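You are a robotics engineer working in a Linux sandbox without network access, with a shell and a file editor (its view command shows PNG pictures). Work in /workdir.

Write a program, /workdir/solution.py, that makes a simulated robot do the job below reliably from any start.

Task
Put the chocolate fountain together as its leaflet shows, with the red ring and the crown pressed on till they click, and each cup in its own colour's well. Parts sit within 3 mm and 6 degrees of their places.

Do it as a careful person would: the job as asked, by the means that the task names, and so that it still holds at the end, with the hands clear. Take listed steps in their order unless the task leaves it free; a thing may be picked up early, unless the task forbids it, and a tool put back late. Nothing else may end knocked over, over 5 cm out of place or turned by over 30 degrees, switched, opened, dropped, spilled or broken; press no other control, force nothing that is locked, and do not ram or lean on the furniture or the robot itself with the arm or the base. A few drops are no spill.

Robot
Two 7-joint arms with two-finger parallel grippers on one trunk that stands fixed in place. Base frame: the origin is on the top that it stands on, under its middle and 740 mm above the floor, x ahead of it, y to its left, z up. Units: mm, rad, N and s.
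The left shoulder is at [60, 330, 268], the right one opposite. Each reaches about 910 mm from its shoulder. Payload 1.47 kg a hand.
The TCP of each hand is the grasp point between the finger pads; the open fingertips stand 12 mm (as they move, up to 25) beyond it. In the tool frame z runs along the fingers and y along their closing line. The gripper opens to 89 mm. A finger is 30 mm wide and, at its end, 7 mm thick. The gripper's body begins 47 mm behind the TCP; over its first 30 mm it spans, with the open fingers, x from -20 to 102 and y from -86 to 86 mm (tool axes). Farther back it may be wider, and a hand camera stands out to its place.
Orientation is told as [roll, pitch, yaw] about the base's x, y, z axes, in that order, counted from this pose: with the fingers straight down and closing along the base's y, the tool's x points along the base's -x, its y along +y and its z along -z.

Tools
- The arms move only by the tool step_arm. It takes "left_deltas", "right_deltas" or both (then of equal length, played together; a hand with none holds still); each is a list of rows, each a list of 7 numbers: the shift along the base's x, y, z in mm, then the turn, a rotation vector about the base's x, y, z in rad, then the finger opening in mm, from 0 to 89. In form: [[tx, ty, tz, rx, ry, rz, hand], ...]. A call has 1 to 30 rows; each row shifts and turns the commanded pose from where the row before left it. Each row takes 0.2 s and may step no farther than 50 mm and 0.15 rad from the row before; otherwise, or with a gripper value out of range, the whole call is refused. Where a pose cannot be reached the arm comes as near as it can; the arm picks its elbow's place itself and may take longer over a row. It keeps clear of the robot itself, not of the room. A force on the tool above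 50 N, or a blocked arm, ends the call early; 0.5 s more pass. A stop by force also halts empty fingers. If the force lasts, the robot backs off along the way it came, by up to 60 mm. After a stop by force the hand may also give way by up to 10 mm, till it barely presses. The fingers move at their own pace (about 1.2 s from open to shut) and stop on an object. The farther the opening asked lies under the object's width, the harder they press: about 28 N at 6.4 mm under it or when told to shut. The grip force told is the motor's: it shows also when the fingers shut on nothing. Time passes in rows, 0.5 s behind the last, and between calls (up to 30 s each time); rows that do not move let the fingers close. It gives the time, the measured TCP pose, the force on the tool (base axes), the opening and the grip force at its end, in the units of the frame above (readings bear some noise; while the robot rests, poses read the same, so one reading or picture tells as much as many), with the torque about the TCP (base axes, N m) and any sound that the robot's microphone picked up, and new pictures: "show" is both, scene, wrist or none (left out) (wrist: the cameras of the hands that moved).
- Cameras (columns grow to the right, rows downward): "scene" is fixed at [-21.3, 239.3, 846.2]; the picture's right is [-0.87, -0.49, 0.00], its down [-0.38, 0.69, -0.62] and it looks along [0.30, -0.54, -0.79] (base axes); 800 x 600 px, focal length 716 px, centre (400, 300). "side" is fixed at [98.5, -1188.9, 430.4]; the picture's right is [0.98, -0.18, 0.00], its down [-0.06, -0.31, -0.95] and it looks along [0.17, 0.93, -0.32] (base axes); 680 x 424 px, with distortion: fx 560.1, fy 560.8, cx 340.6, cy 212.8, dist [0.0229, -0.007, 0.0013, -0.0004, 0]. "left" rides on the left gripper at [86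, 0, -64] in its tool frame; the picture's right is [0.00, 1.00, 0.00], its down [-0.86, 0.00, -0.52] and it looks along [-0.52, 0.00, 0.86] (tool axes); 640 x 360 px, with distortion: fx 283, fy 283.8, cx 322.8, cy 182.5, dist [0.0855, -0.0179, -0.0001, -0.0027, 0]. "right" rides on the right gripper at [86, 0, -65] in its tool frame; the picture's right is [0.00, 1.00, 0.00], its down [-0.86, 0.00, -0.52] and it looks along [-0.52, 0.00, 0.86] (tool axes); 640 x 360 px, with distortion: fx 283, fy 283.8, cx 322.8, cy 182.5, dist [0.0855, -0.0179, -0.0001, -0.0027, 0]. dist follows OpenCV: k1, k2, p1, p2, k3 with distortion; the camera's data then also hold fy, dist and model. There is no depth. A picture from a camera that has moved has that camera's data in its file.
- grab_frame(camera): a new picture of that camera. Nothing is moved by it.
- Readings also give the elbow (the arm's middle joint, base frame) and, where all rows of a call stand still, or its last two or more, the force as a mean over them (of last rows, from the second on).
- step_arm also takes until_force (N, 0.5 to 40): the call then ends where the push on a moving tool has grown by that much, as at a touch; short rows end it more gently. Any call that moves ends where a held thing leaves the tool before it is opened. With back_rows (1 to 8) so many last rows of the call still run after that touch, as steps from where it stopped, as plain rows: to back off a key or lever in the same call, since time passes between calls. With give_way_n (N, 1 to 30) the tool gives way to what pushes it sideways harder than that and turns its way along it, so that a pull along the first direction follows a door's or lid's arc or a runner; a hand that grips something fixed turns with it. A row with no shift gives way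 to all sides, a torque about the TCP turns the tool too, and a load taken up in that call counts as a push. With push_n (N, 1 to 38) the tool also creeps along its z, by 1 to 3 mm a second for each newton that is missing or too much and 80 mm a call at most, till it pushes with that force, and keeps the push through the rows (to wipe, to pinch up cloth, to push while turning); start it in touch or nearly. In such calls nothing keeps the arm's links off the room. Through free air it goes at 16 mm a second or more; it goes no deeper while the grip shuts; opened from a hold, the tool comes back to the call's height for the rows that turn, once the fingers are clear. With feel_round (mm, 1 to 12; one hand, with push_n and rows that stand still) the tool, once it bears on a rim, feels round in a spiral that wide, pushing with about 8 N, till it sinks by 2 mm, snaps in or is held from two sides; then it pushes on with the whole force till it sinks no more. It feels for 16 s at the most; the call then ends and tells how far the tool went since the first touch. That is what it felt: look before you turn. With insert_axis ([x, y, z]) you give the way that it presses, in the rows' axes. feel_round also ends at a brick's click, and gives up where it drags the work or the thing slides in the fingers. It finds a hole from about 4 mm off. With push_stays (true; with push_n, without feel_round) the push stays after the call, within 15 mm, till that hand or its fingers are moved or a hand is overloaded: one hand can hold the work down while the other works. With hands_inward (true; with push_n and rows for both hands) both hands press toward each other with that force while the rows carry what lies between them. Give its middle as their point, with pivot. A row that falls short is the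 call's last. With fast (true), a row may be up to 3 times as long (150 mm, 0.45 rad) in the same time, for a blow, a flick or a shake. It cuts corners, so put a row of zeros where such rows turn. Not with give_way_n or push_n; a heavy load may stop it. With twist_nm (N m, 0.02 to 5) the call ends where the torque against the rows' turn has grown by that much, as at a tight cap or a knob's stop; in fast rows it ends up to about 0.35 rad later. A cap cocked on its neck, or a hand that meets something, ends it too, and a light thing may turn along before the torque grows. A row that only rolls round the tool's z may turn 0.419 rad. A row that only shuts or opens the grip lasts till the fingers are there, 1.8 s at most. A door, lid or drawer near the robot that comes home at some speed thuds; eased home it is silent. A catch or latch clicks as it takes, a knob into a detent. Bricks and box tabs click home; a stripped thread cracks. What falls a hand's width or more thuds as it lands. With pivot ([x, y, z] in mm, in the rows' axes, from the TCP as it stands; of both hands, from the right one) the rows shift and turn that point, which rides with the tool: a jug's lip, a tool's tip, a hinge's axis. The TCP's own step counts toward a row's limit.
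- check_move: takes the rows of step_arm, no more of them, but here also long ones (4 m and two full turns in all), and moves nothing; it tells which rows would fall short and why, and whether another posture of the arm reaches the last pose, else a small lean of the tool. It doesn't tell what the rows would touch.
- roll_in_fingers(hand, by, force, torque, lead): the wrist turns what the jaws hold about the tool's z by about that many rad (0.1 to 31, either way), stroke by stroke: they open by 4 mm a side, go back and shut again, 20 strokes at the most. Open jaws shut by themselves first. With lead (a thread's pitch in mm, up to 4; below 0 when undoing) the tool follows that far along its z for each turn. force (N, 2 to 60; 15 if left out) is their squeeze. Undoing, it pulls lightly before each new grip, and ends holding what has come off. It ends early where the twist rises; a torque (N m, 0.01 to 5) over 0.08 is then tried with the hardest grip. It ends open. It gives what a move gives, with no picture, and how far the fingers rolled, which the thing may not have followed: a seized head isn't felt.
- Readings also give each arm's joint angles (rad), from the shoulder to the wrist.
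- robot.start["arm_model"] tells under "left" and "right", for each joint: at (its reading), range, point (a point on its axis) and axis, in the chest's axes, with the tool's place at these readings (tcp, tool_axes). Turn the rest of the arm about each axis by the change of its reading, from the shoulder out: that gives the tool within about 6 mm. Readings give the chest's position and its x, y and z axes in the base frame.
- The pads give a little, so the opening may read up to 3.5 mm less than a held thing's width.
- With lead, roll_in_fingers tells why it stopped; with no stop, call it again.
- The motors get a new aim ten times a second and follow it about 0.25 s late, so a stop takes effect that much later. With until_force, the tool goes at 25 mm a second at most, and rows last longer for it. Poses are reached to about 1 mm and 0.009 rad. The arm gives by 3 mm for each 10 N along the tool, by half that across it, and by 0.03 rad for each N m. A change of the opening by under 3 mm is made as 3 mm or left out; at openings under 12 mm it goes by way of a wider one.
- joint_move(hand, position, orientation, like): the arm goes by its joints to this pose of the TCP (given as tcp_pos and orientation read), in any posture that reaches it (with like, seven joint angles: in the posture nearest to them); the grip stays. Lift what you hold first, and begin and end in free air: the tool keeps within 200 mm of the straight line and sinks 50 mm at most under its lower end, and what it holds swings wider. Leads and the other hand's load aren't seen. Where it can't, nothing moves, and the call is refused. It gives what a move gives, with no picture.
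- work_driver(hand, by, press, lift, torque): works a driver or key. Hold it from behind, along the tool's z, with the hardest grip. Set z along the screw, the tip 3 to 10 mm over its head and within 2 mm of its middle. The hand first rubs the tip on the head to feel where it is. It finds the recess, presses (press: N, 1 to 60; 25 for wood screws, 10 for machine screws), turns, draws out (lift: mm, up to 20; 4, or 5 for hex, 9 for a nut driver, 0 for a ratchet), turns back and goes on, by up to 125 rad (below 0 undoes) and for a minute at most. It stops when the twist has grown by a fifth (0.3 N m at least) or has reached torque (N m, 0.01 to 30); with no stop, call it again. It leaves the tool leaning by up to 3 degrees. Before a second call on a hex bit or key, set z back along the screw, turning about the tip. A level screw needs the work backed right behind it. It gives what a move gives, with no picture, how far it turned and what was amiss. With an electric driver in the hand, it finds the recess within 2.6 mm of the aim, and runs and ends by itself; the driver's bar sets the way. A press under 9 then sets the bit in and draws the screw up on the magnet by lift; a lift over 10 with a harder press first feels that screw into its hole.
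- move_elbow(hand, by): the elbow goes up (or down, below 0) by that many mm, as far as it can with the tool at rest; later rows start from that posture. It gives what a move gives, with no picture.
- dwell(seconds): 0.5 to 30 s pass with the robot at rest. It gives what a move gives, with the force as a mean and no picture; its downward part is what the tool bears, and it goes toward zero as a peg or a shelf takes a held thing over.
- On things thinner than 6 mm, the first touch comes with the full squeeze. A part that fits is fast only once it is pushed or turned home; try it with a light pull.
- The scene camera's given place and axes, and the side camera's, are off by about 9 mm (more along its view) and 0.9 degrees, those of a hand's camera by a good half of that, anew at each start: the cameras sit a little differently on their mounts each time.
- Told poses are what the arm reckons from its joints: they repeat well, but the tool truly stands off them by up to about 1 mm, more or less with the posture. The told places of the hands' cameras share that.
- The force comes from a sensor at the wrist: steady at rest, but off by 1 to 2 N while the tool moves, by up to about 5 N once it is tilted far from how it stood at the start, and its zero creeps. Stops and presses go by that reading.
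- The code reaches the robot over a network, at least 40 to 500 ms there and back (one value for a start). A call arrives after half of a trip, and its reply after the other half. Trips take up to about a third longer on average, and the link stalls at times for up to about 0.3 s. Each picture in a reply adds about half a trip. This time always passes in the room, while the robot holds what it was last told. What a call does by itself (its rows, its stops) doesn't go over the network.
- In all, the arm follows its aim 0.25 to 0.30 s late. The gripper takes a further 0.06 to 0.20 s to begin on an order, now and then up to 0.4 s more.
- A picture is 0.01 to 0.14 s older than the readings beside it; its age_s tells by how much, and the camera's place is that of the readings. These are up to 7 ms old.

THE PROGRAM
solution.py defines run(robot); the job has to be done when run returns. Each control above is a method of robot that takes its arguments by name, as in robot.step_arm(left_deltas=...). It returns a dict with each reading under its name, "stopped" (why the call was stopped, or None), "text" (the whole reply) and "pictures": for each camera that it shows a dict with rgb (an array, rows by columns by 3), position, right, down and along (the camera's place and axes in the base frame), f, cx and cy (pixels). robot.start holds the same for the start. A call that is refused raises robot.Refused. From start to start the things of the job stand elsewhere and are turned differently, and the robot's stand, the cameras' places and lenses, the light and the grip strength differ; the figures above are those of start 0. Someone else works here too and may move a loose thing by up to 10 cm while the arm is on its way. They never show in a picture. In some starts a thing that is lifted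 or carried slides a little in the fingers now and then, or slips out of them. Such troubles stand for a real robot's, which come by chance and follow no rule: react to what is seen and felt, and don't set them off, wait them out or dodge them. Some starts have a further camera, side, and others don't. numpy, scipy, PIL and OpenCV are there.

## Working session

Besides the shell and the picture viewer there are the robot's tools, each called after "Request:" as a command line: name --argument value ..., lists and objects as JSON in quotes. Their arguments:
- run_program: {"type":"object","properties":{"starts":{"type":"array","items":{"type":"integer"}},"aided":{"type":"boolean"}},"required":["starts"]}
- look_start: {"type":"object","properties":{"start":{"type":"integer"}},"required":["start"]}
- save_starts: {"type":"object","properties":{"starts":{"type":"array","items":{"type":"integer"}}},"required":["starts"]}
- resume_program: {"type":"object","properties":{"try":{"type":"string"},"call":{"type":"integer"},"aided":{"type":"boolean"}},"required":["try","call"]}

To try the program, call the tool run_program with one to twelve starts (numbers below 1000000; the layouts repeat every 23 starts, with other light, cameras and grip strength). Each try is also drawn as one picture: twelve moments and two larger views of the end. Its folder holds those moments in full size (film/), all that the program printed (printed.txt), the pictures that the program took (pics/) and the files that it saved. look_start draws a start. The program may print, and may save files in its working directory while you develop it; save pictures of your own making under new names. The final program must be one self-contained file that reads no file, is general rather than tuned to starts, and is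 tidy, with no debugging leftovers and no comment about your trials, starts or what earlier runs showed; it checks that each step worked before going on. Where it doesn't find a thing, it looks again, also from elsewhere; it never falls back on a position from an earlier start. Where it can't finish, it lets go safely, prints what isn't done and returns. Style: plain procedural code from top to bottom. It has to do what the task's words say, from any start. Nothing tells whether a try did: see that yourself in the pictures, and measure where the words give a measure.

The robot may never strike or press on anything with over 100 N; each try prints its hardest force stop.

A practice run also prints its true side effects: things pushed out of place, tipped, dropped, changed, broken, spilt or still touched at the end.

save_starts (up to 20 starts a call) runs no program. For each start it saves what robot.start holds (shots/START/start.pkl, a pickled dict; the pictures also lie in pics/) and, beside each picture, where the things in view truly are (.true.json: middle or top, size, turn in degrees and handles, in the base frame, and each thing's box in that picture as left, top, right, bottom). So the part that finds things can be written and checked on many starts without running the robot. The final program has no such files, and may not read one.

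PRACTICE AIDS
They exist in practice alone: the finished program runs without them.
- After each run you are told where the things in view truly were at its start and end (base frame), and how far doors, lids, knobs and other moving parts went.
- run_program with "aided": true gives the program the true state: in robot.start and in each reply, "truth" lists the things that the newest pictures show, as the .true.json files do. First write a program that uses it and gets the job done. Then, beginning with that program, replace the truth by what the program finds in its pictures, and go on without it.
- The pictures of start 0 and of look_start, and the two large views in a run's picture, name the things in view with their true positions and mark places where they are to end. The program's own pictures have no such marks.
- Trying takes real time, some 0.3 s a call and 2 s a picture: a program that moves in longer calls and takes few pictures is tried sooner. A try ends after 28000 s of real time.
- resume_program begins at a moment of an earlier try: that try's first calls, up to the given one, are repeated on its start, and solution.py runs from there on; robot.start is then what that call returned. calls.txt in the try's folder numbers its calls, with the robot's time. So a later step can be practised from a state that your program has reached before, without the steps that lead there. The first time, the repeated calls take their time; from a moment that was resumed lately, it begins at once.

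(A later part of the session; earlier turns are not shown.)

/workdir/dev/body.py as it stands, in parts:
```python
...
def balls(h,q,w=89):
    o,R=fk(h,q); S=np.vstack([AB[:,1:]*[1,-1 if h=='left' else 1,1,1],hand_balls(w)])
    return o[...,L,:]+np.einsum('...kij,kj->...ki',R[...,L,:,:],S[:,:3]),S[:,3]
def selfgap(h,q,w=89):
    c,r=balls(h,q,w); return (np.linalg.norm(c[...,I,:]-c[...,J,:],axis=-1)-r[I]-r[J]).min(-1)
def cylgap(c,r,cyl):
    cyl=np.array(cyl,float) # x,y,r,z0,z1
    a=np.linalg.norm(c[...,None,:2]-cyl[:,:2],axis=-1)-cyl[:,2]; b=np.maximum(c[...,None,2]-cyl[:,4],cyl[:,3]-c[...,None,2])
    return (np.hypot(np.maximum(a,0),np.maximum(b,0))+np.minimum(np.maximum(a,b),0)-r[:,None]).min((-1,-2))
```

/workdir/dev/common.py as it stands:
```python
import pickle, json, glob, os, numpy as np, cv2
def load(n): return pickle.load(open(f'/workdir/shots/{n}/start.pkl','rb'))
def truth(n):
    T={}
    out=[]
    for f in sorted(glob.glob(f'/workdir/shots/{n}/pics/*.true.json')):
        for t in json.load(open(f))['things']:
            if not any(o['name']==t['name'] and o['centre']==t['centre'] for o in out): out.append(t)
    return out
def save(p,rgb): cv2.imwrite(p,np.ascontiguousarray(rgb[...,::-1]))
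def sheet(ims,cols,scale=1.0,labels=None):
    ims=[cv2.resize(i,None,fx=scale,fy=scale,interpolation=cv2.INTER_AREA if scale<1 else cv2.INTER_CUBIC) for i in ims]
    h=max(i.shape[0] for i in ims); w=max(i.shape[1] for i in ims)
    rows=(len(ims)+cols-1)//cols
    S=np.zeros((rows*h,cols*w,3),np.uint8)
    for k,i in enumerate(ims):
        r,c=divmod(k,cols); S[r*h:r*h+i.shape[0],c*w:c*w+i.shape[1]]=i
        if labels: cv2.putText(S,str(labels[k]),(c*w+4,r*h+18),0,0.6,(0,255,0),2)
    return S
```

View /tmp/a.png

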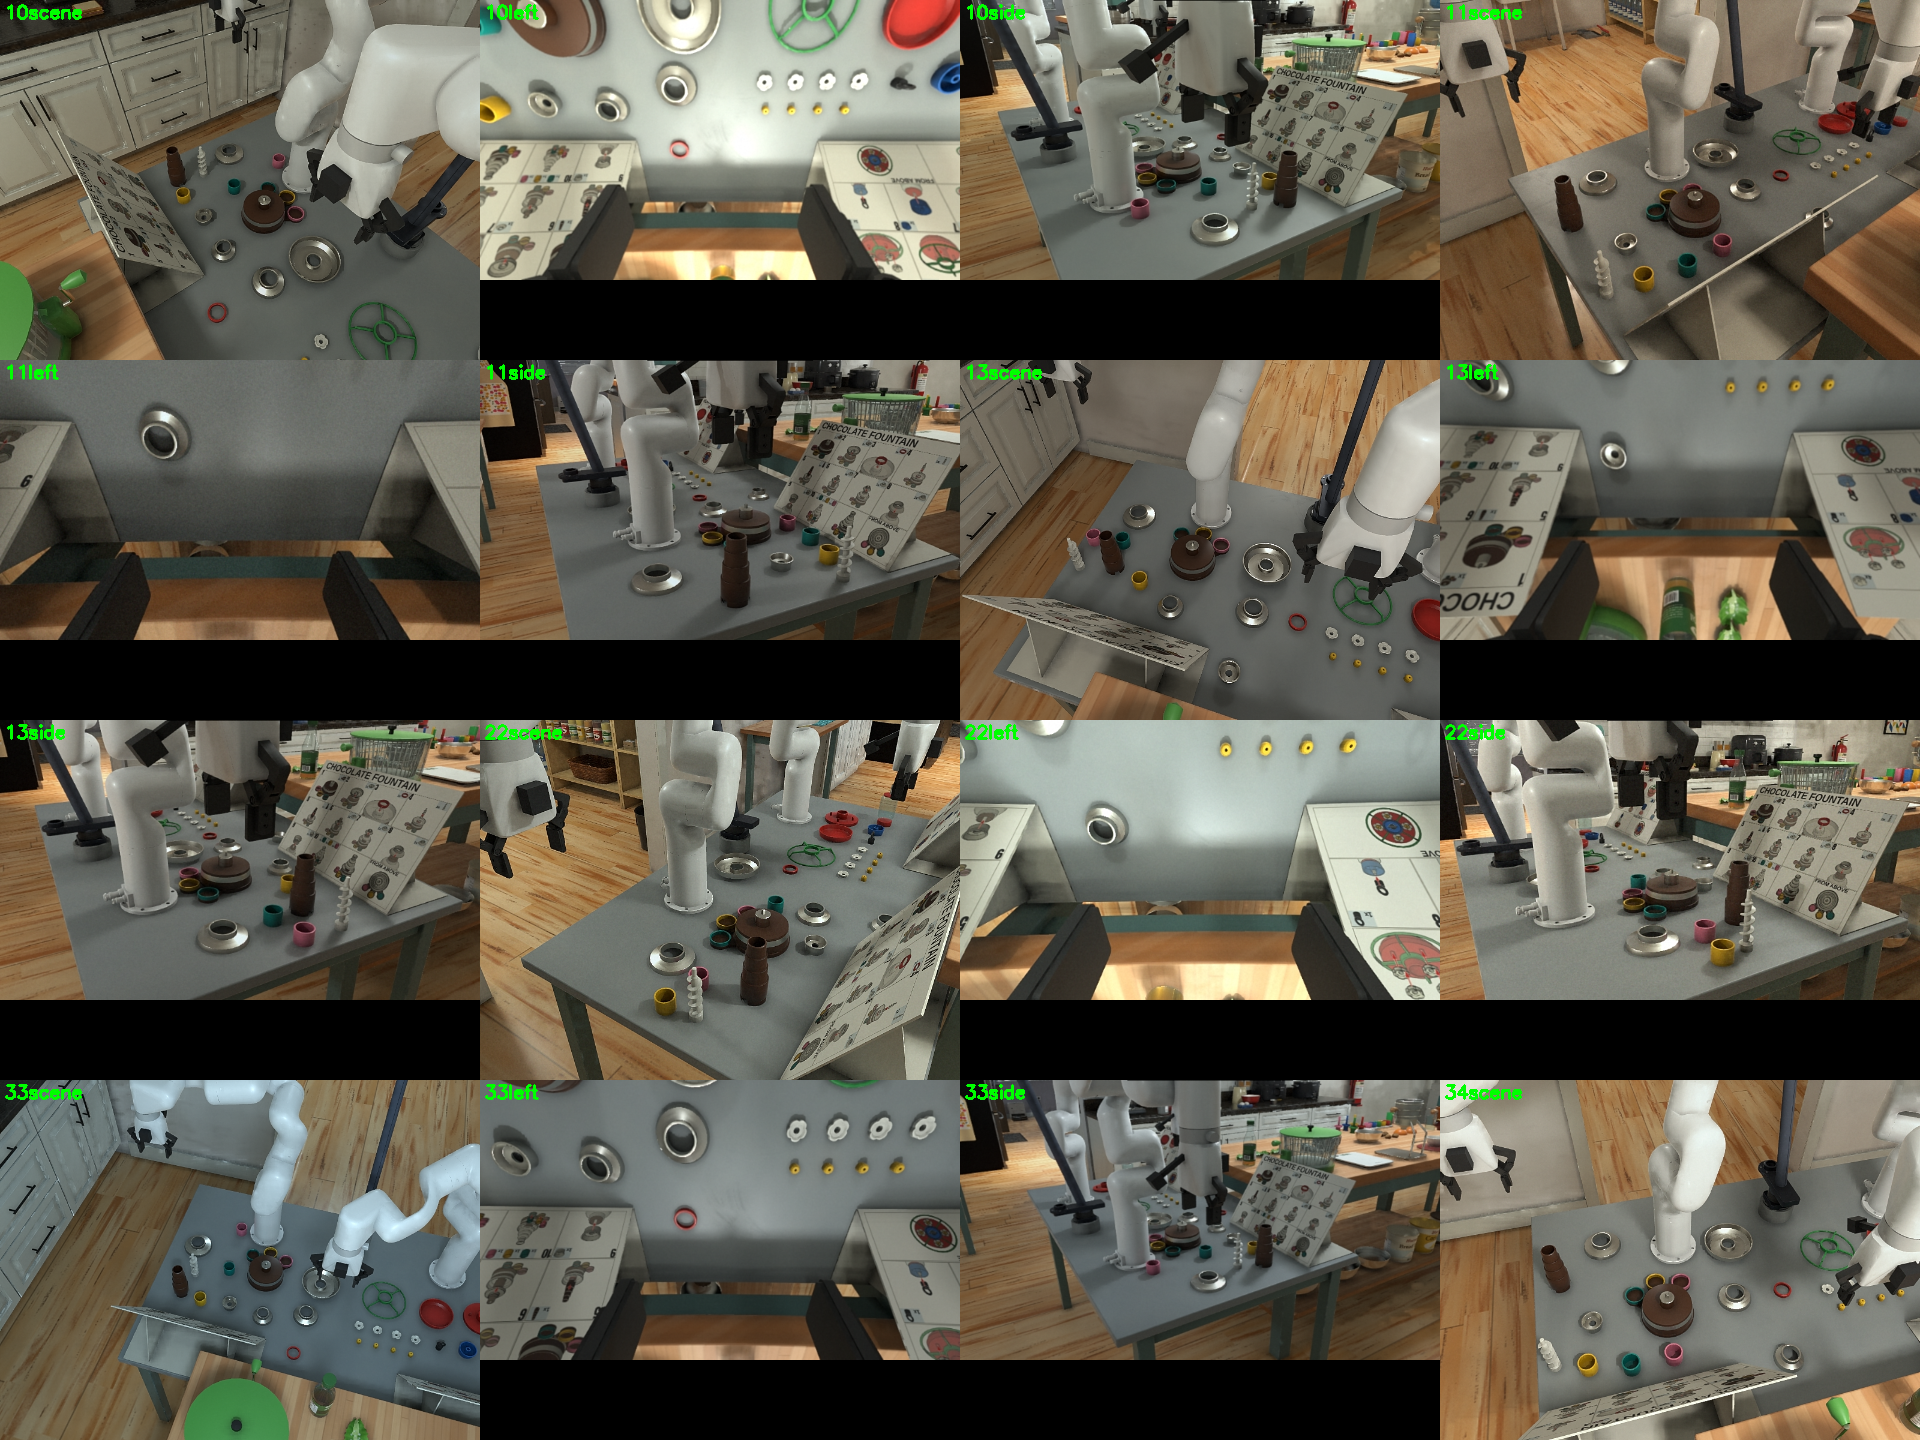

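View /tmp/b.png

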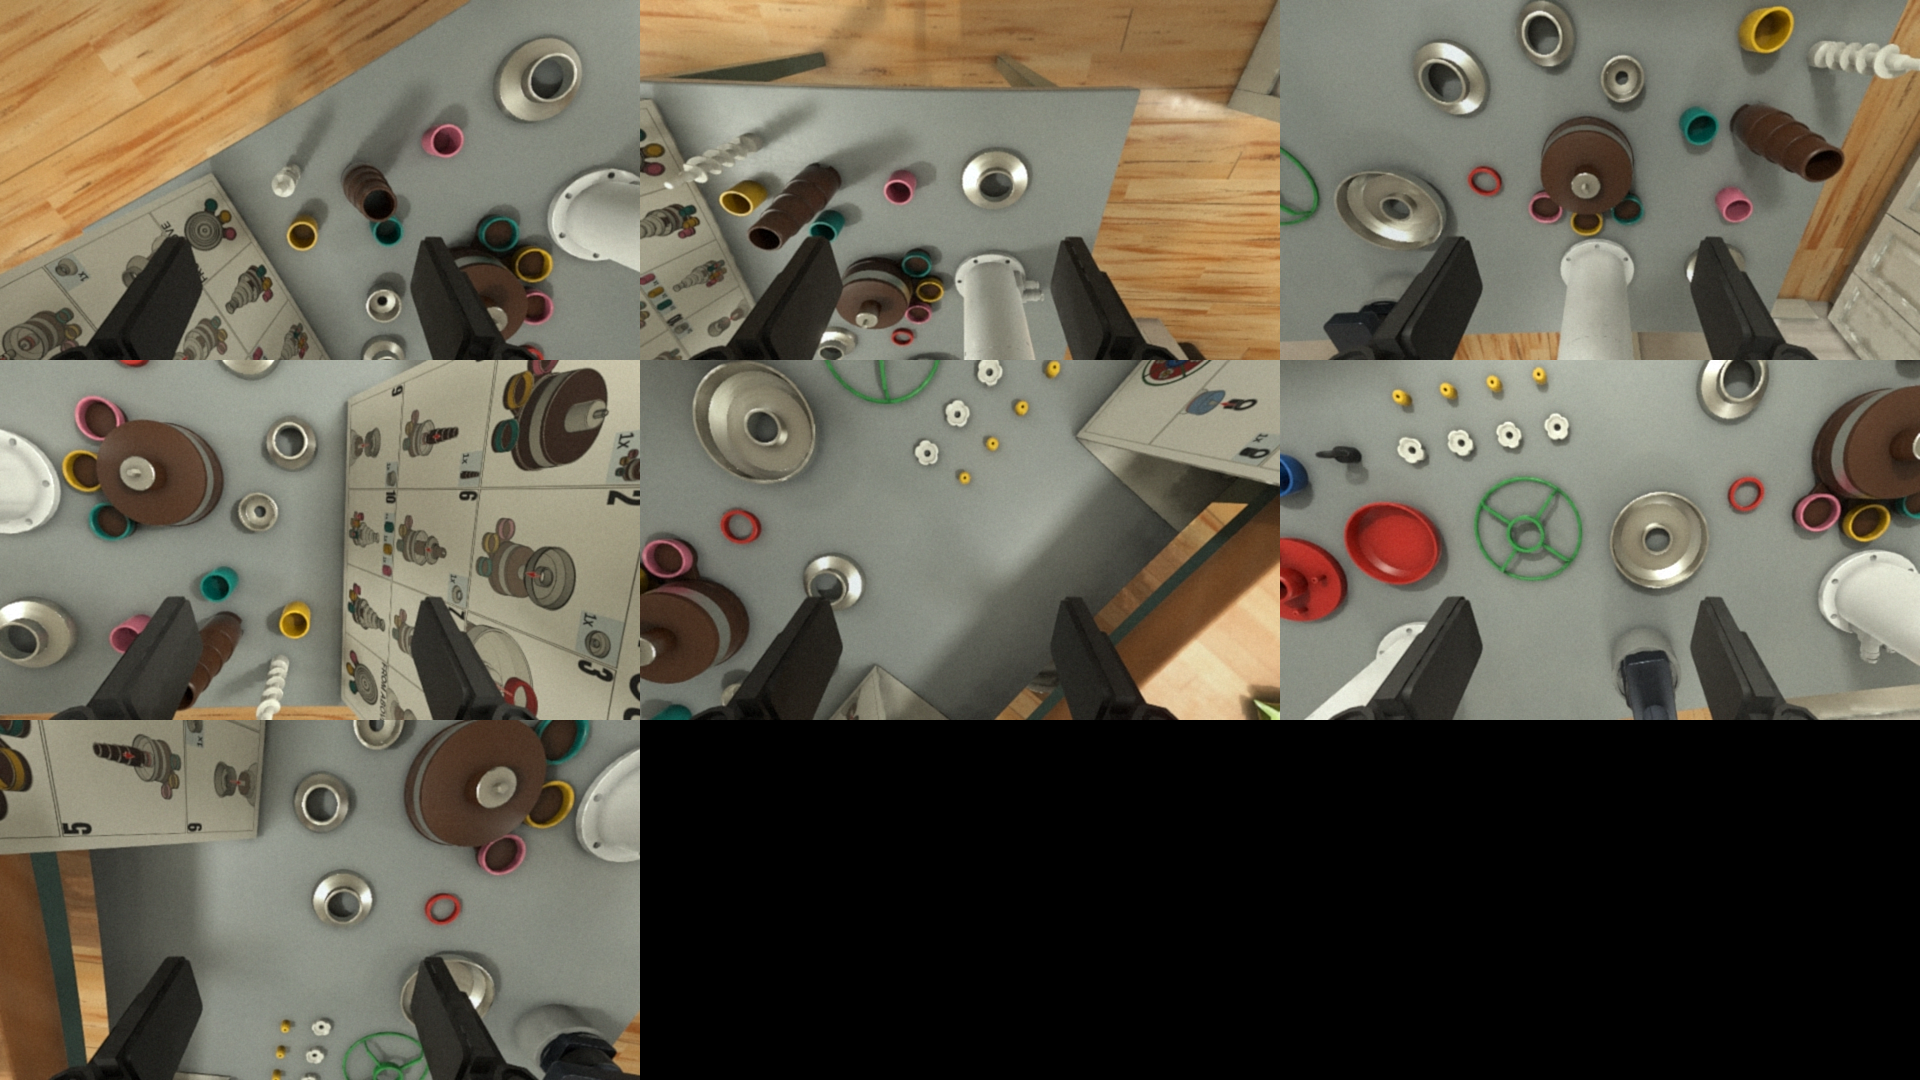

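```bash
cd /workdir/dev; cat > feas.py <<'E'
from common import *; from body import *
R0=np.diag([-1.,1,-1])
def base_of(n):
    b=[t for t in truth(n) if t['name']=='fountain base'][0]; a=np.radians(b['yaw']-90)
    return np.array(b['centre'][:2])-29*np.array([np.cos(a),np.sin(a)]),a
def stack(c): return [(*c,62,0,52),(*c,66,58,80),(*c,52,96,106),(*c,43,106,136),(*c,35,136,166),(*c,25,166,206)]
def best(hand,c,a,j,others=True):
    W=[c+94*np.array([np.cos(a+t),np.sin(a+t)]) for t in np.radians([-40,0,40])]
    cyl=stack(c)+[(*W[i],24.3,0,19) for i in range(3) if i!=j]+[(-20,0,70,0,600)]
    if others: cyl+=[(*W[i],20,0,42) for i in range(3) if i!=j]
    if hand=='left': cyl+=[(60,-330,55,0,330)]
    out=[]
    for lean in np.radians([-50,-40,-30,-20,-10,0,10,20,30,40,50]):
        for yaw in np.radians(np.arange(0,360,10)):
            R=rot(2,yaw)@rot(1,lean)@R0
            tip=np.r_[W[j],25+15*abs(np.sin(lean))*0.5]; p=tip-R[:,2]*23.5
            Q=ik(hand,p,R,81)
            if not len(Q): continue
            Q=Q[(abs(Q[:,1])<1.8)&(Q[:,3]<3.0)]
            if not len(Q): continue
            cc,r=balls(hand,Q,46)
            g=np.minimum(cylgap(cc[:,L>1],r[L>1],cyl),(cc[:,L>1,2]-r[L>1]).min(1)); s=selfgap(hand,Q,46)
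            k=np.minimum(g,s-18).argmax(); out.append((min(g[k],s[k]-18),g[k],s[k],np.degrees(lean),np.degrees(yaw),Q[k]))
    return sorted(out,key=lambda o:-o[0])
if __name__=='__main__':
  for n in (13,10,8,3,7,21,11,22,0):
    c,a=base_of(n)
    for j in range(3):
        w=c+94*np.array([np.cos(a+np.radians(40*j-40)),np.sin(a+np.radians(40*j-40))])
        s=f'{n} w{j} {w.round()} d={np.hypot(*(w-[60,-330])):.0f}'
        for h in('right','left'):
            o=best(h,c,a,j,j!=1)
            s+=f' | {h} '+(' '.join(f'{v:.0f}' for v in o[0][:5])+' '+str(o[0][5].round(1)) if o else 'none')
        print(s)
E
time python3 feas.py
```

```text
13 w0 [ 184. -264.] d=141 | right 15 15 33 50 120 [-3.   1.  -1.4  2.9  0.6  1.1  2. ] | left 17 17 144 40 120 [ 0.2  1.3  1.4  2.1 -2.2  1.1  1.5]
13 w1 [ 161. -324.] d=101 | right -8 -8 15 -10 140 [ 1.  -0.4 -1.   2.9  2.8 -0.6 -2.1] | left 0 0 198 0 140 [-2.3 -1.1 -2.3  1.2 -0.8  1.2  1.1]
13 w2 [ 182. -385.] d=134 | right 14 14 35 50 250 [-2.2  0.9  0.9  2.5  2.9 -0.9  0.9] | left -9 -9 197 10 70 [-2.3 -1.3 -2.   1.  -1.1  1.2 -0.1]
10 w0 [ 177. -229.] d=155 | right 15 15 56 40 120 [ 1.6 -0.2 -0.3  2.9 -0.6  1.1  2.9] | left 15 15 164 -40 300 [-3.  -1.1 -1.8  2.3 -2.2  1.1 -1.5]
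10 w1 [ 158. -290.] d=106 | right -1 -1 21 50 100 [-2.9  0.2 -2.   2.9 -0.2  1.1  2.8] | left 2 2 198 0 330 [-2.  -0.8 -2.8  1.5 -0.3  0.9 -2.1]
10 w2 [ 183. -350.] d=125 | right 8 8 34 50 270 [ 2.1 -0.6  3.   2.5 -2.7 -1.  -0.1] | left 1 1 199 0 80 [ 1.2  1.   0.3  1.  -0.3  1.1 -0.2]
8 w0 [ 194. -254.] d=154 | right 18 18 46 50 120 [ 1.9 -0.1 -0.5  2.9 -0.6  1.1  3. ] | left 18 18 175 50 120 [ 0.8  0.6  0.6  2.1 -2.3  0.6  2.4]
8 w1 [ 170. -314.] d=111 | right -6 0 12 0 320 [ 2.8  0.3 -2.8  3.  -2.9 -0.5  0.4] | left 2 2 185 -50 280 [-2.6 -1.7 -1.6  1.9  0.6 -1.2  1.2]
8 w2 [ 190. -375.] d=137 | right 13 13 31 50 250 [ 1.9 -0.6  3.   2.6 -2.6 -0.9 -0.1] | left 3 3 198 0 70 [-2.  -1.3 -2.2  0.7 -0.9  1.4 -0.3]
3 w0 [ 197. -243.] d=162 | right 18 18 53 50 110 [-0.3  1.2  1.5  2.7 -1.1  2.  -2.7] | left 18 18 129 50 110 [ 0.1  1.1  1.2  2.3 -2.5  0.8  1.7]
3 w1 [ 167. -300.] d=111 | right 2 2 20 -50 280 [-0.8  0.2  2.   2.9 -0.6  1.2  0. ] | left 4 4 176 50 110 [-3.  -1.6 -1.8  2.1 -2.5  1.1  1.4]
3 w2 [ 180. -363.] d=124 | right 7 7 29 -50 80 [ 0.9 -1.  -2.1  2.5  2.8 -0.9 -2.1] | left 1 1 198 0 60 [-2.1 -1.3 -2.1  0.9 -1.   1.4 -0.4]
7 w0 [ 270. -269.] d=219 | right 18 18 126 50 30 [-0.9  1.2  1.4  2.2 -0.8  1.8 -2.4] | left 18 18 200 50 30 [ 0.4  1.1  0.8  1.5  0.2  0.9 -1.8]
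7 w1 [ 209. -249.] d=169 | right 19 19 74 50 90 [-0.5  1.2  1.5  2.6 -1.   2.  -2.7] | left 19 19 185 50 90 [-3.  -1.  -2.1  2.  -2.7  0.2  1.7]
7 w2 [ 149. -273.] d=106 | right 6 6 24 50 90 [ 2.9  0.6 -1.5  2.8  0.3  1.2  2.4] | left 10 10 147 50 110 [ 0.4  0.9  1.1  2.2 -2.4  0.8  1.9]
21 w0 [ 196. -245.] d=161 | right 17 17 46 -40 300 [-2.9  1.6 -1.4  2.9  1.   1.5 -1.6] | left 17 17 131 -40 300 [ 0.1  1.5  1.4  2.2 -2.3  1.3 -1.7]
21 w1 [ 174. -305.] d=117 | right 1 2 19 -50 280 [ 0.3  1.   1.1  2.7  2.2 -1.4 -2.4] | left 2 2 188 -50 290 [-2.5 -1.7 -1.6  1.9  0.6 -1.3  1.4]
21 w2 [ 196. -365.] d=141 | right 10 14 28 50 250 [-0.8 -0.1 -0.5  3.   0.5  1.1 -2.9] | left 2 2 197 0 70 [-2.2 -1.4 -2.   0.8 -1.1  1.4 -0.2]
11 w0 [ 197. -344.] d=138 | right 5 5 25 50 90 [ 0.1  0.9  1.   2.7  2.1 -1.4  0.7] | left 14 14 199 -10 310 [ 1.5  0.8 -0.1  1.4 -0.   0.8 -2.6]
11 w1 [ 180. -406.] d=142 | right 9 14 27 -10 20 [ 2.5  0.3  2.8  3.  -3.  -0.4 -1.5] | left -1 -1 198 10 130 [-2.  -1.3 -2.3  0.8 -1.   1.2  0.9]
11 w2 [ 207. -464.] d=199 | right 18 18 103 50 240 [ 2.1 -0.7  2.7  2.3 -2.4 -1.2 -0.1] | left -15 -15 198 -20 280 [ 1.6  1.3 -0.6  0.6  0.6  0.9  3. ]
22 w0 [ 227. -313.] d=168 | right 16 17 34 -40 300 [-1.1 -0.5  2.4  2.7  2.8 -0.6  2.7] | left 19 19 194 50 120 [-2.5 -1.6 -1.7  1.8  0.6 -1.3 -1.6]
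22 w1 [ 204. -373.] d=150 | right 8 8 30 -10 30 [ 2.6  0.3  2.9  2.9 -2.9 -0.4 -1.5] | left 3 3 199 -40 300 [ 0.5  1.6  1.4  1.7 -2.2  1.2 -1.8]
22 w2 [ 225. -434.] d=195 | right 18 18 86 50 240 [ 1.6 -0.  -2.9  2.8  0.7  1.1 -2.9] | left -9 -9 198 -20 320 [-1.9 -1.2 -2.7  0.7 -0.8  1.  -2.1]
0 w0 [ 168. -146.] d=214 | right 14 14 104 50 110 [ 0.3  0.6  1.2  2.4 -0.8  1.6 -3. ] | left 14 14 83 50 110 [ 0.1  0.6  1.2  2.6 -2.6  0.7  2.3]
0 w1 [ 146. -206.] d=151 | right 14 14 34 -10 0 [-1.9  0.2 -3.   2.9  2.8 -0.4  1.7] | left 18 18 199 -30 0 [ 1.   0.7  0.7  1.9 -1.1  1.1 -0.8]
0 w2 [ 168. -266.] d=125 | right 2 2 22 50 300 [ 0.8 -0.9 -1.7  3.  -0.5  1.1 -2.1] | left 5 5 197 -10 80 [-2.4 -1.2 -2.   1.3 -1.   1.5  0.1]
real	3m9.788s
user	3m5.081s
sys	0m3.553s
```

```bash
cd /workdir; ls -la --time-style=full-iso runs/010_start100 runs/010_start100/pics | head -20; ls -la --time-style=full-iso runs/010_start100/pics | tail -3; head -30 runs/010_start100/calls.txt; wc -l runs/010_start100/calls.txt; cat > /tmp/v.py <<'E'
import sys; sys.path.insert(0,'/workdir/dev')
from common import *
for n in range(40):
    s=load(n); print(n,s['left_tcp_pos'],s['left_orientation'],s['left_joint angles'],s['right_tcp_pos'],s['right_joint angles'])
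E
python3 /tmp/v.py; python3 -c "import cv2,scipy,numpy;print(cv2.__version__,scipy.__version__,numpy.__version__,hasattr(cv2,'SIFT_create'))"
```

```text
runs/010_start100:
total 43904
drwxr-xr-x  4 agent agent     4096 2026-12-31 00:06:24.714924312 +0000 .
drwxr-xr-x 10 agent agent     4096 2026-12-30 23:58:05.094906051 +0000 ..
-rw-r--r--  1 agent agent     5314 1970-01-01 00:00:00.000000000 +0000 calls.txt
drwxr-xr-x  2 agent agent     4096 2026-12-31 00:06:24.614924308 +0000 film
-rw-r--r--  1 agent agent  1609992 1970-01-01 00:00:00.000000000 +0000 film.png
-rw-r--r--  1 agent agent 43290561 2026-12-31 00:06:07.714923691 +0000 log.pkl
drwxr-xr-x  2 agent agent     4096 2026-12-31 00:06:07.650238314 +0000 pics
-rw-r--r--  1 agent agent    19465 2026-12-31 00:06:09.482923755 +0000 printed.txt
-rw-r--r--  1 agent agent     2474 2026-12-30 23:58:05.099704716 +0000 solution.py

runs/010_start100/pics:
total 23028
drwxr-xr-x 2 agent agent   4096 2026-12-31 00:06:07.650238314 +0000 .
drwxr-xr-x 4 agent agent   4096 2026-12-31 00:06:24.714924312 +0000 ..
-rw-r--r-- 1 agent agent    270 1970-01-01 00:00:00.000000000 +0000 000_left.json
-rw-r--r-- 1 agent agent 341865 1970-01-01 00:00:00.000000000 +0000 000_left.png
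-rw-r--r-- 1 agent agent    274 1970-01-01 00:00:00.000000000 +0000 000_right.json
-rw-r--r-- 1 agent agent 356176 1970-01-01 00:00:00.000000000 +0000 000_right.png
-rw-r--r-- 1 agent agent 341536 1970-01-01 00:00:00.000000000 +0000 282_right.png
-rw-r--r-- 1 agent agent    277 1970-01-01 00:00:00.000000000 +0000 286_right.json
-rw-r--r-- 1 agent agent 339281 1970-01-01 00:00:00.000000000 +0000 286_right.png
1 3.0 s step_arm
2 9.3 s joint_move
3 10.6 s step_arm
4 10.7 s grab_frame
5 12.0 s step_arm
6 18.5 s joint_move
7 19.7 s step_arm
8 19.8 s grab_frame
9 21.1 s step_arm
10 25.7 s joint_move
11 26.9 s step_arm
12 27.0 s grab_frame
13 28.4 s step_arm
14 32.0 s joint_move
15 33.3 s step_arm
16 33.4 s grab_frame
17 34.7 s step_arm
18 37.4 s joint_move
19 38.7 s step_arm
20 38.8 s grab_frame
21 40.1 s step_arm
22 43.0 s joint_move
23 44.3 s step_arm
24 44.4 s grab_frame
25 45.8 s step_arm
26 49.9 s joint_move
27 51.3 s step_arm
28 51.4 s grab_frame
29 53.0 s step_arm
30 59.5 s joint_move
249 runs/010_start100/calls.txt
0 [454.3, -87.4, 274.2] [-0.003, 0.0, 0.0] [0.806, 0.339, 0.007, 1.473, 0.0, 1.328, -2.327] [186.0, -710.3, 298.2] [-1.25, -0.265, -0.002, 2.114, 0.0, 1.293, 1.892]
1 [463.0, -5.6, 282.1] [0.0, 0.0, 0.0] [0.429, 0.164, 0.291, 1.693, -0.049, 1.292, -2.412] [410.2, -464.0, 320.6] [-1.119, -0.449, 0.604, 2.121, 0.251, 1.403, 2.538]
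2 [490.4, -8.6, 284.0] [0.0, 0.0, 0.0] [0.422, 0.248, 0.284, 1.58, -0.072, 1.323, -2.428] [359.7, -465.0, 361.9] [-0.977, -0.553, 0.394, 2.119, 0.204, 1.541, 2.496]
3 [388.4, -51.6, 315.4] [0.0, 0.0, 0.0] [0.778, 0.082, 0.086, 1.693, -0.007, 1.367, -2.276] [68.6, -730.7, 273.7] [-1.484, -0.258, -0.059, 2.176, -0.016, 1.222, 1.606]
4 [461.9, -28.8, 288.5] [0.0, 0.0, 0.0] [0.614, 0.209, 0.129, 1.609, -0.028, 1.325, -2.395] [68.6, -730.4, 289.2] [-1.393, -0.265, -0.14, 2.138, -0.038, 1.267, 1.625]
5 [455.7, -78.8, 282.2] [0.0, 0.0, 0.0] [0.721, 0.321, 0.098, 1.475, -0.031, 1.347, -2.32] [186.4, -710.3, 364.0] [-1.234, -0.258, -0.016, 1.922, 0.0, 1.477, 1.899]
6 [462.9, -0.4, 325.4] [0.0, -0.002, 0.0] [0.464, 0.148, 0.246, 1.587, -0.037, 1.41, -2.428] [369.1, -416.3, 360.1] [-0.892, -0.599, 0.429, 2.143, 0.237, 1.553, 2.608]
7 [388.9, -36.2, 324.9] [0.0, 0.0, 0.0] [0.75, 0.044, 0.091, 1.712, -0.005, 1.386, -2.3] [408.2, -519.6, 311.6] [-1.185, -0.342, 0.583, 2.082, 0.19, 1.354, 2.471]
8 [385.2, -69.3, 360.6] [0.0, 0.0, 0.0] [0.785, 0.138, 0.112, 1.494, -0.016, 1.51, -2.244] [68.2, -730.4, 306.8] [-1.531, -0.267, -0.017, 2.091, -0.005, 1.318, 1.595]
9 [454.3, -88.3, 273.2] [-0.002, 0.002, 0.002] [0.822, 0.342, -0.01, 1.47, 0.007, 1.33, -2.33] [365.5, -489.3, 364.1] [-1.063, -0.501, 0.428, 2.072, 0.201, 1.532, 2.452]
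10 [319.3, -26.8, 364.3] [0.0, 0.0, 0.0] [0.745, -0.122, 0.182, 1.784, 0.023, 1.478, -2.218] [67.5, -730.9, 328.8] [-1.506, -0.265, -0.038, 2.028, -0.01, 1.379, 1.6]
11 [459.1, -61.6, 234.5] [0.0, 0.0, 0.002] [0.63, 0.298, 0.169, 1.646, -0.052, 1.199, -2.33] [68.2, -730.4, 327.4] [-1.384, -0.271, -0.143, 2.033, -0.038, 1.375, 1.627]
12 [462.9, -3.7, 341.7] [0.0, 0.0, 0.0] [0.538, 0.161, 0.173, 1.522, -0.028, 1.461, -2.431] [186.6, -710.0, 338.8] [-1.213, -0.265, -0.031, 1.998, -0.009, 1.408, 1.899]
13 [462.6, -13.6, 363.5] [0.0, 0.0, -0.002] [0.552, 0.197, 0.182, 1.412, -0.037, 1.536, -2.412] [68.2, -730.4, 330.6] [-1.525, -0.267, -0.021, 2.023, -0.005, 1.384, 1.597]
14 [389.8, -37.0, 310.5] [0.0, -0.002, -0.002] [0.757, 0.047, 0.084, 1.749, -0.005, 1.346, -2.3] [383.5, -410.2, 338.1] [-0.829, -0.557, 0.431, 2.182, 0.225, 1.477, 2.662]
15 [462.2, -21.0, 272.5] [0.0, 0.0, 0.0] [0.44, 0.202, 0.311, 1.674, -0.065, 1.276, -2.379] [415.1, -488.5, 300.8] [-1.175, -0.393, 0.634, 2.136, 0.236, 1.333, 2.51]
16 [459.6, -52.9, 234.1] [0.0, 0.0, 0.0] [0.567, 0.284, 0.227, 1.672, -0.068, 1.194, -2.332] [351.7, -517.8, 260.3] [-0.993, -0.473, 0.36, 2.367, 0.169, 1.223, 2.416]
17 [462.5, -16.1, 359.2] [0.0, 0.0, 0.0] [0.552, 0.201, 0.185, 1.421, -0.037, 1.524, -2.407] [387.9, -510.0, 325.1] [-1.098, -0.412, 0.482, 2.114, 0.19, 1.4, 2.459]
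18 [318.8, -34.1, 365.1] [0.0, 0.0, 0.0] [0.752, -0.103, 0.187, 1.759, 0.019, 1.484, -2.204] [364.4, -437.1, 311.7] [-0.915, -0.606, 0.433, 2.288, 0.244, 1.417, 2.55]
19 [461.8, -30.8, 280.9] [0.0, 0.0, 0.0] [0.55, 0.216, 0.208, 1.625, -0.045, 1.306, -2.377] [68.2, -730.3, 340.2] [-1.531, -0.265, -0.016, 1.995, -0.003, 1.412, 1.595]
20 [390.2, -37.7, 328.0] [-0.002, 0.001, 0.003] [0.763, 0.049, 0.079, 1.696, -0.003, 1.393, -2.297] [366.5, -525.7, 319.4] [-1.04, -0.429, 0.38, 2.162, 0.159, 1.382, 2.419]
21 [462.8, -9.4, 279.2] [0.0, 0.0, 0.0] [0.431, 0.175, 0.295, 1.689, -0.052, 1.286, -2.405] [68.3, -730.5, 337.6] [-1.513, -0.265, -0.031, 2.002, -0.009, 1.405, 1.599]
22 [462.7, -13.5, 282.7] [0.0, 0.0, 0.0] [0.435, 0.182, 0.3, 1.67, -0.056, 1.299, -2.396] [68.4, -730.4, 310.1] [-1.515, -0.267, -0.03, 2.082, -0.009, 1.326, 1.599]
23 [462.3, -21.6, 336.4] [-0.002, 0.0, 0.0] [0.6, 0.199, 0.136, 1.487, -0.026, 1.457, -2.405] [360.4, -402.4, 318.9] [-0.892, -0.675, 0.468, 2.295, 0.286, 1.471, 2.597]
24 [387.2, 54.7, 332.6] [-0.002, -0.002, -0.002] [0.621, -0.178, 0.07, 1.932, 0.014, 1.384, -2.456] [388.8, -413.1, 296.2] [-1.019, -0.602, 0.597, 2.285, 0.332, 1.386, 2.569]
25 [462.9, -9.2, 304.6] [0.0, 0.0, 0.0] [0.436, 0.169, 0.293, 1.621, -0.051, 1.356, -2.405] [423.8, -492.2, 301.2] [-1.283, -0.386, 0.73, 2.105, 0.26, 1.337, 2.489]
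26 [461.7, -30.3, 332.7] [0.0, 0.0, 0.0] [0.55, 0.222, 0.211, 1.471, -0.047, 1.454, -2.379] [186.1, -710.4, 351.3] [-1.176, -0.262, -0.065, 1.96, -0.016, 1.443, 1.908]
27 [386.5, -64.3, 341.2] [0.0, 0.0, 0.002] [0.798, 0.119, 0.089, 1.574, -0.01, 1.45, -2.253] [68.3, -730.4, 350.2] [-1.386, -0.265, -0.14, 1.963, -0.037, 1.442, 1.625]
28 [462.0, -18.6, 265.8] [0.0, 0.002, 0.0] [0.6, 0.192, 0.127, 1.698, -0.024, 1.255, -2.41] [386.1, -493.1, 279.8] [-1.025, -0.438, 0.471, 2.265, 0.202, 1.278, 2.491]
29 [455.3, -82.2, 292.6] [0.0, 0.0, 0.0] [0.728, 0.33, 0.098, 1.435, -0.031, 1.379, -2.316] [385.1, -414.3, 329.2] [-0.974, -0.592, 0.532, 2.201, 0.288, 1.468, 2.592]
30 [453.7, -91.9, 277.6] [-0.002, 0.0, 0.0] [0.752, 0.351, 0.086, 1.447, -0.03, 1.346, -2.304] [186.4, -710.1, 301.3] [-1.269, -0.265, 0.016, 2.107, 0.005, 1.3, 1.888]
31 [389.2, -42.9, 337.6] [0.0, 0.0, 0.0] [0.77, 0.065, 0.08, 1.651, -0.005, 1.426, -2.29] [68.4, -730.3, 311.6] [-1.389, -0.271, -0.14, 2.077, -0.038, 1.332, 1.625]
32 [386.2, -65.4, 304.6] [0.0, 0.0, 0.0] [0.841, 0.113, 0.042, 1.684, -0.005, 1.344, -2.257] [397.1, -503.2, 299.1] [-1.105, -0.401, 0.529, 2.171, 0.204, 1.326, 2.478]
33 [388.5, -49.4, 296.6] [0.0, 0.0, 0.0] [0.867, 0.077, -0.01, 1.754, 0.0, 1.311, -2.285] [68.4, -730.6, 319.8] [-1.504, -0.267, -0.038, 2.054, -0.01, 1.353, 1.6]
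34 [458.6, -58.0, 233.9] [0.0, 0.002, 0.002] [0.63, 0.291, 0.162, 1.658, -0.049, 1.197, -2.335] [68.4, -730.5, 302.6] [-1.391, -0.269, -0.138, 2.103, -0.038, 1.306, 1.625]
35 [458.9, -59.6, 256.2] [0.0, 0.0, 0.0] [0.696, 0.283, 0.089, 1.602, -0.026, 1.258, -2.351] [186.3, -709.7, 269.1] [-1.237, -0.255, -0.01, 2.187, -0.003, 1.211, 1.892]
36 [388.0, -54.2, 309.2] [-0.002, -0.002, -0.002] [0.773, 0.086, 0.096, 1.707, -0.009, 1.347, -2.272] [68.0, -729.8, 360.3] [-1.388, -0.262, -0.14, 1.93, -0.033, 1.471, 1.625]
37 [389.5, -38.5, 304.9] [-0.002, 0.0, 0.0] [0.756, 0.051, 0.087, 1.763, -0.003, 1.328, -2.299] [478.5, -433.2, 291.7] [-1.08, -0.23, 0.761, 2.03, 0.164, 1.283, 2.763]
38 [461.8, -22.1, 349.6] [0.001, 0.0, -0.005] [0.552, 0.208, 0.197, 1.44, -0.042, 1.499, -2.398] [360.8, -289.9, 328.3] [1.213, -0.881, -0.679, 2.255, -0.508, 1.63, -2.438]
39 [387.4, -56.5, 302.2] [0.001, 0.0, 0.0] [0.775, 0.094, 0.099, 1.717, -0.01, 1.332, -2.267] [421.7, -482.5, 306.9] [-1.157, -0.379, 0.639, 2.11, 0.229, 1.346, 2.536]
4.12.0 1.16.1 2.3.5 True
```

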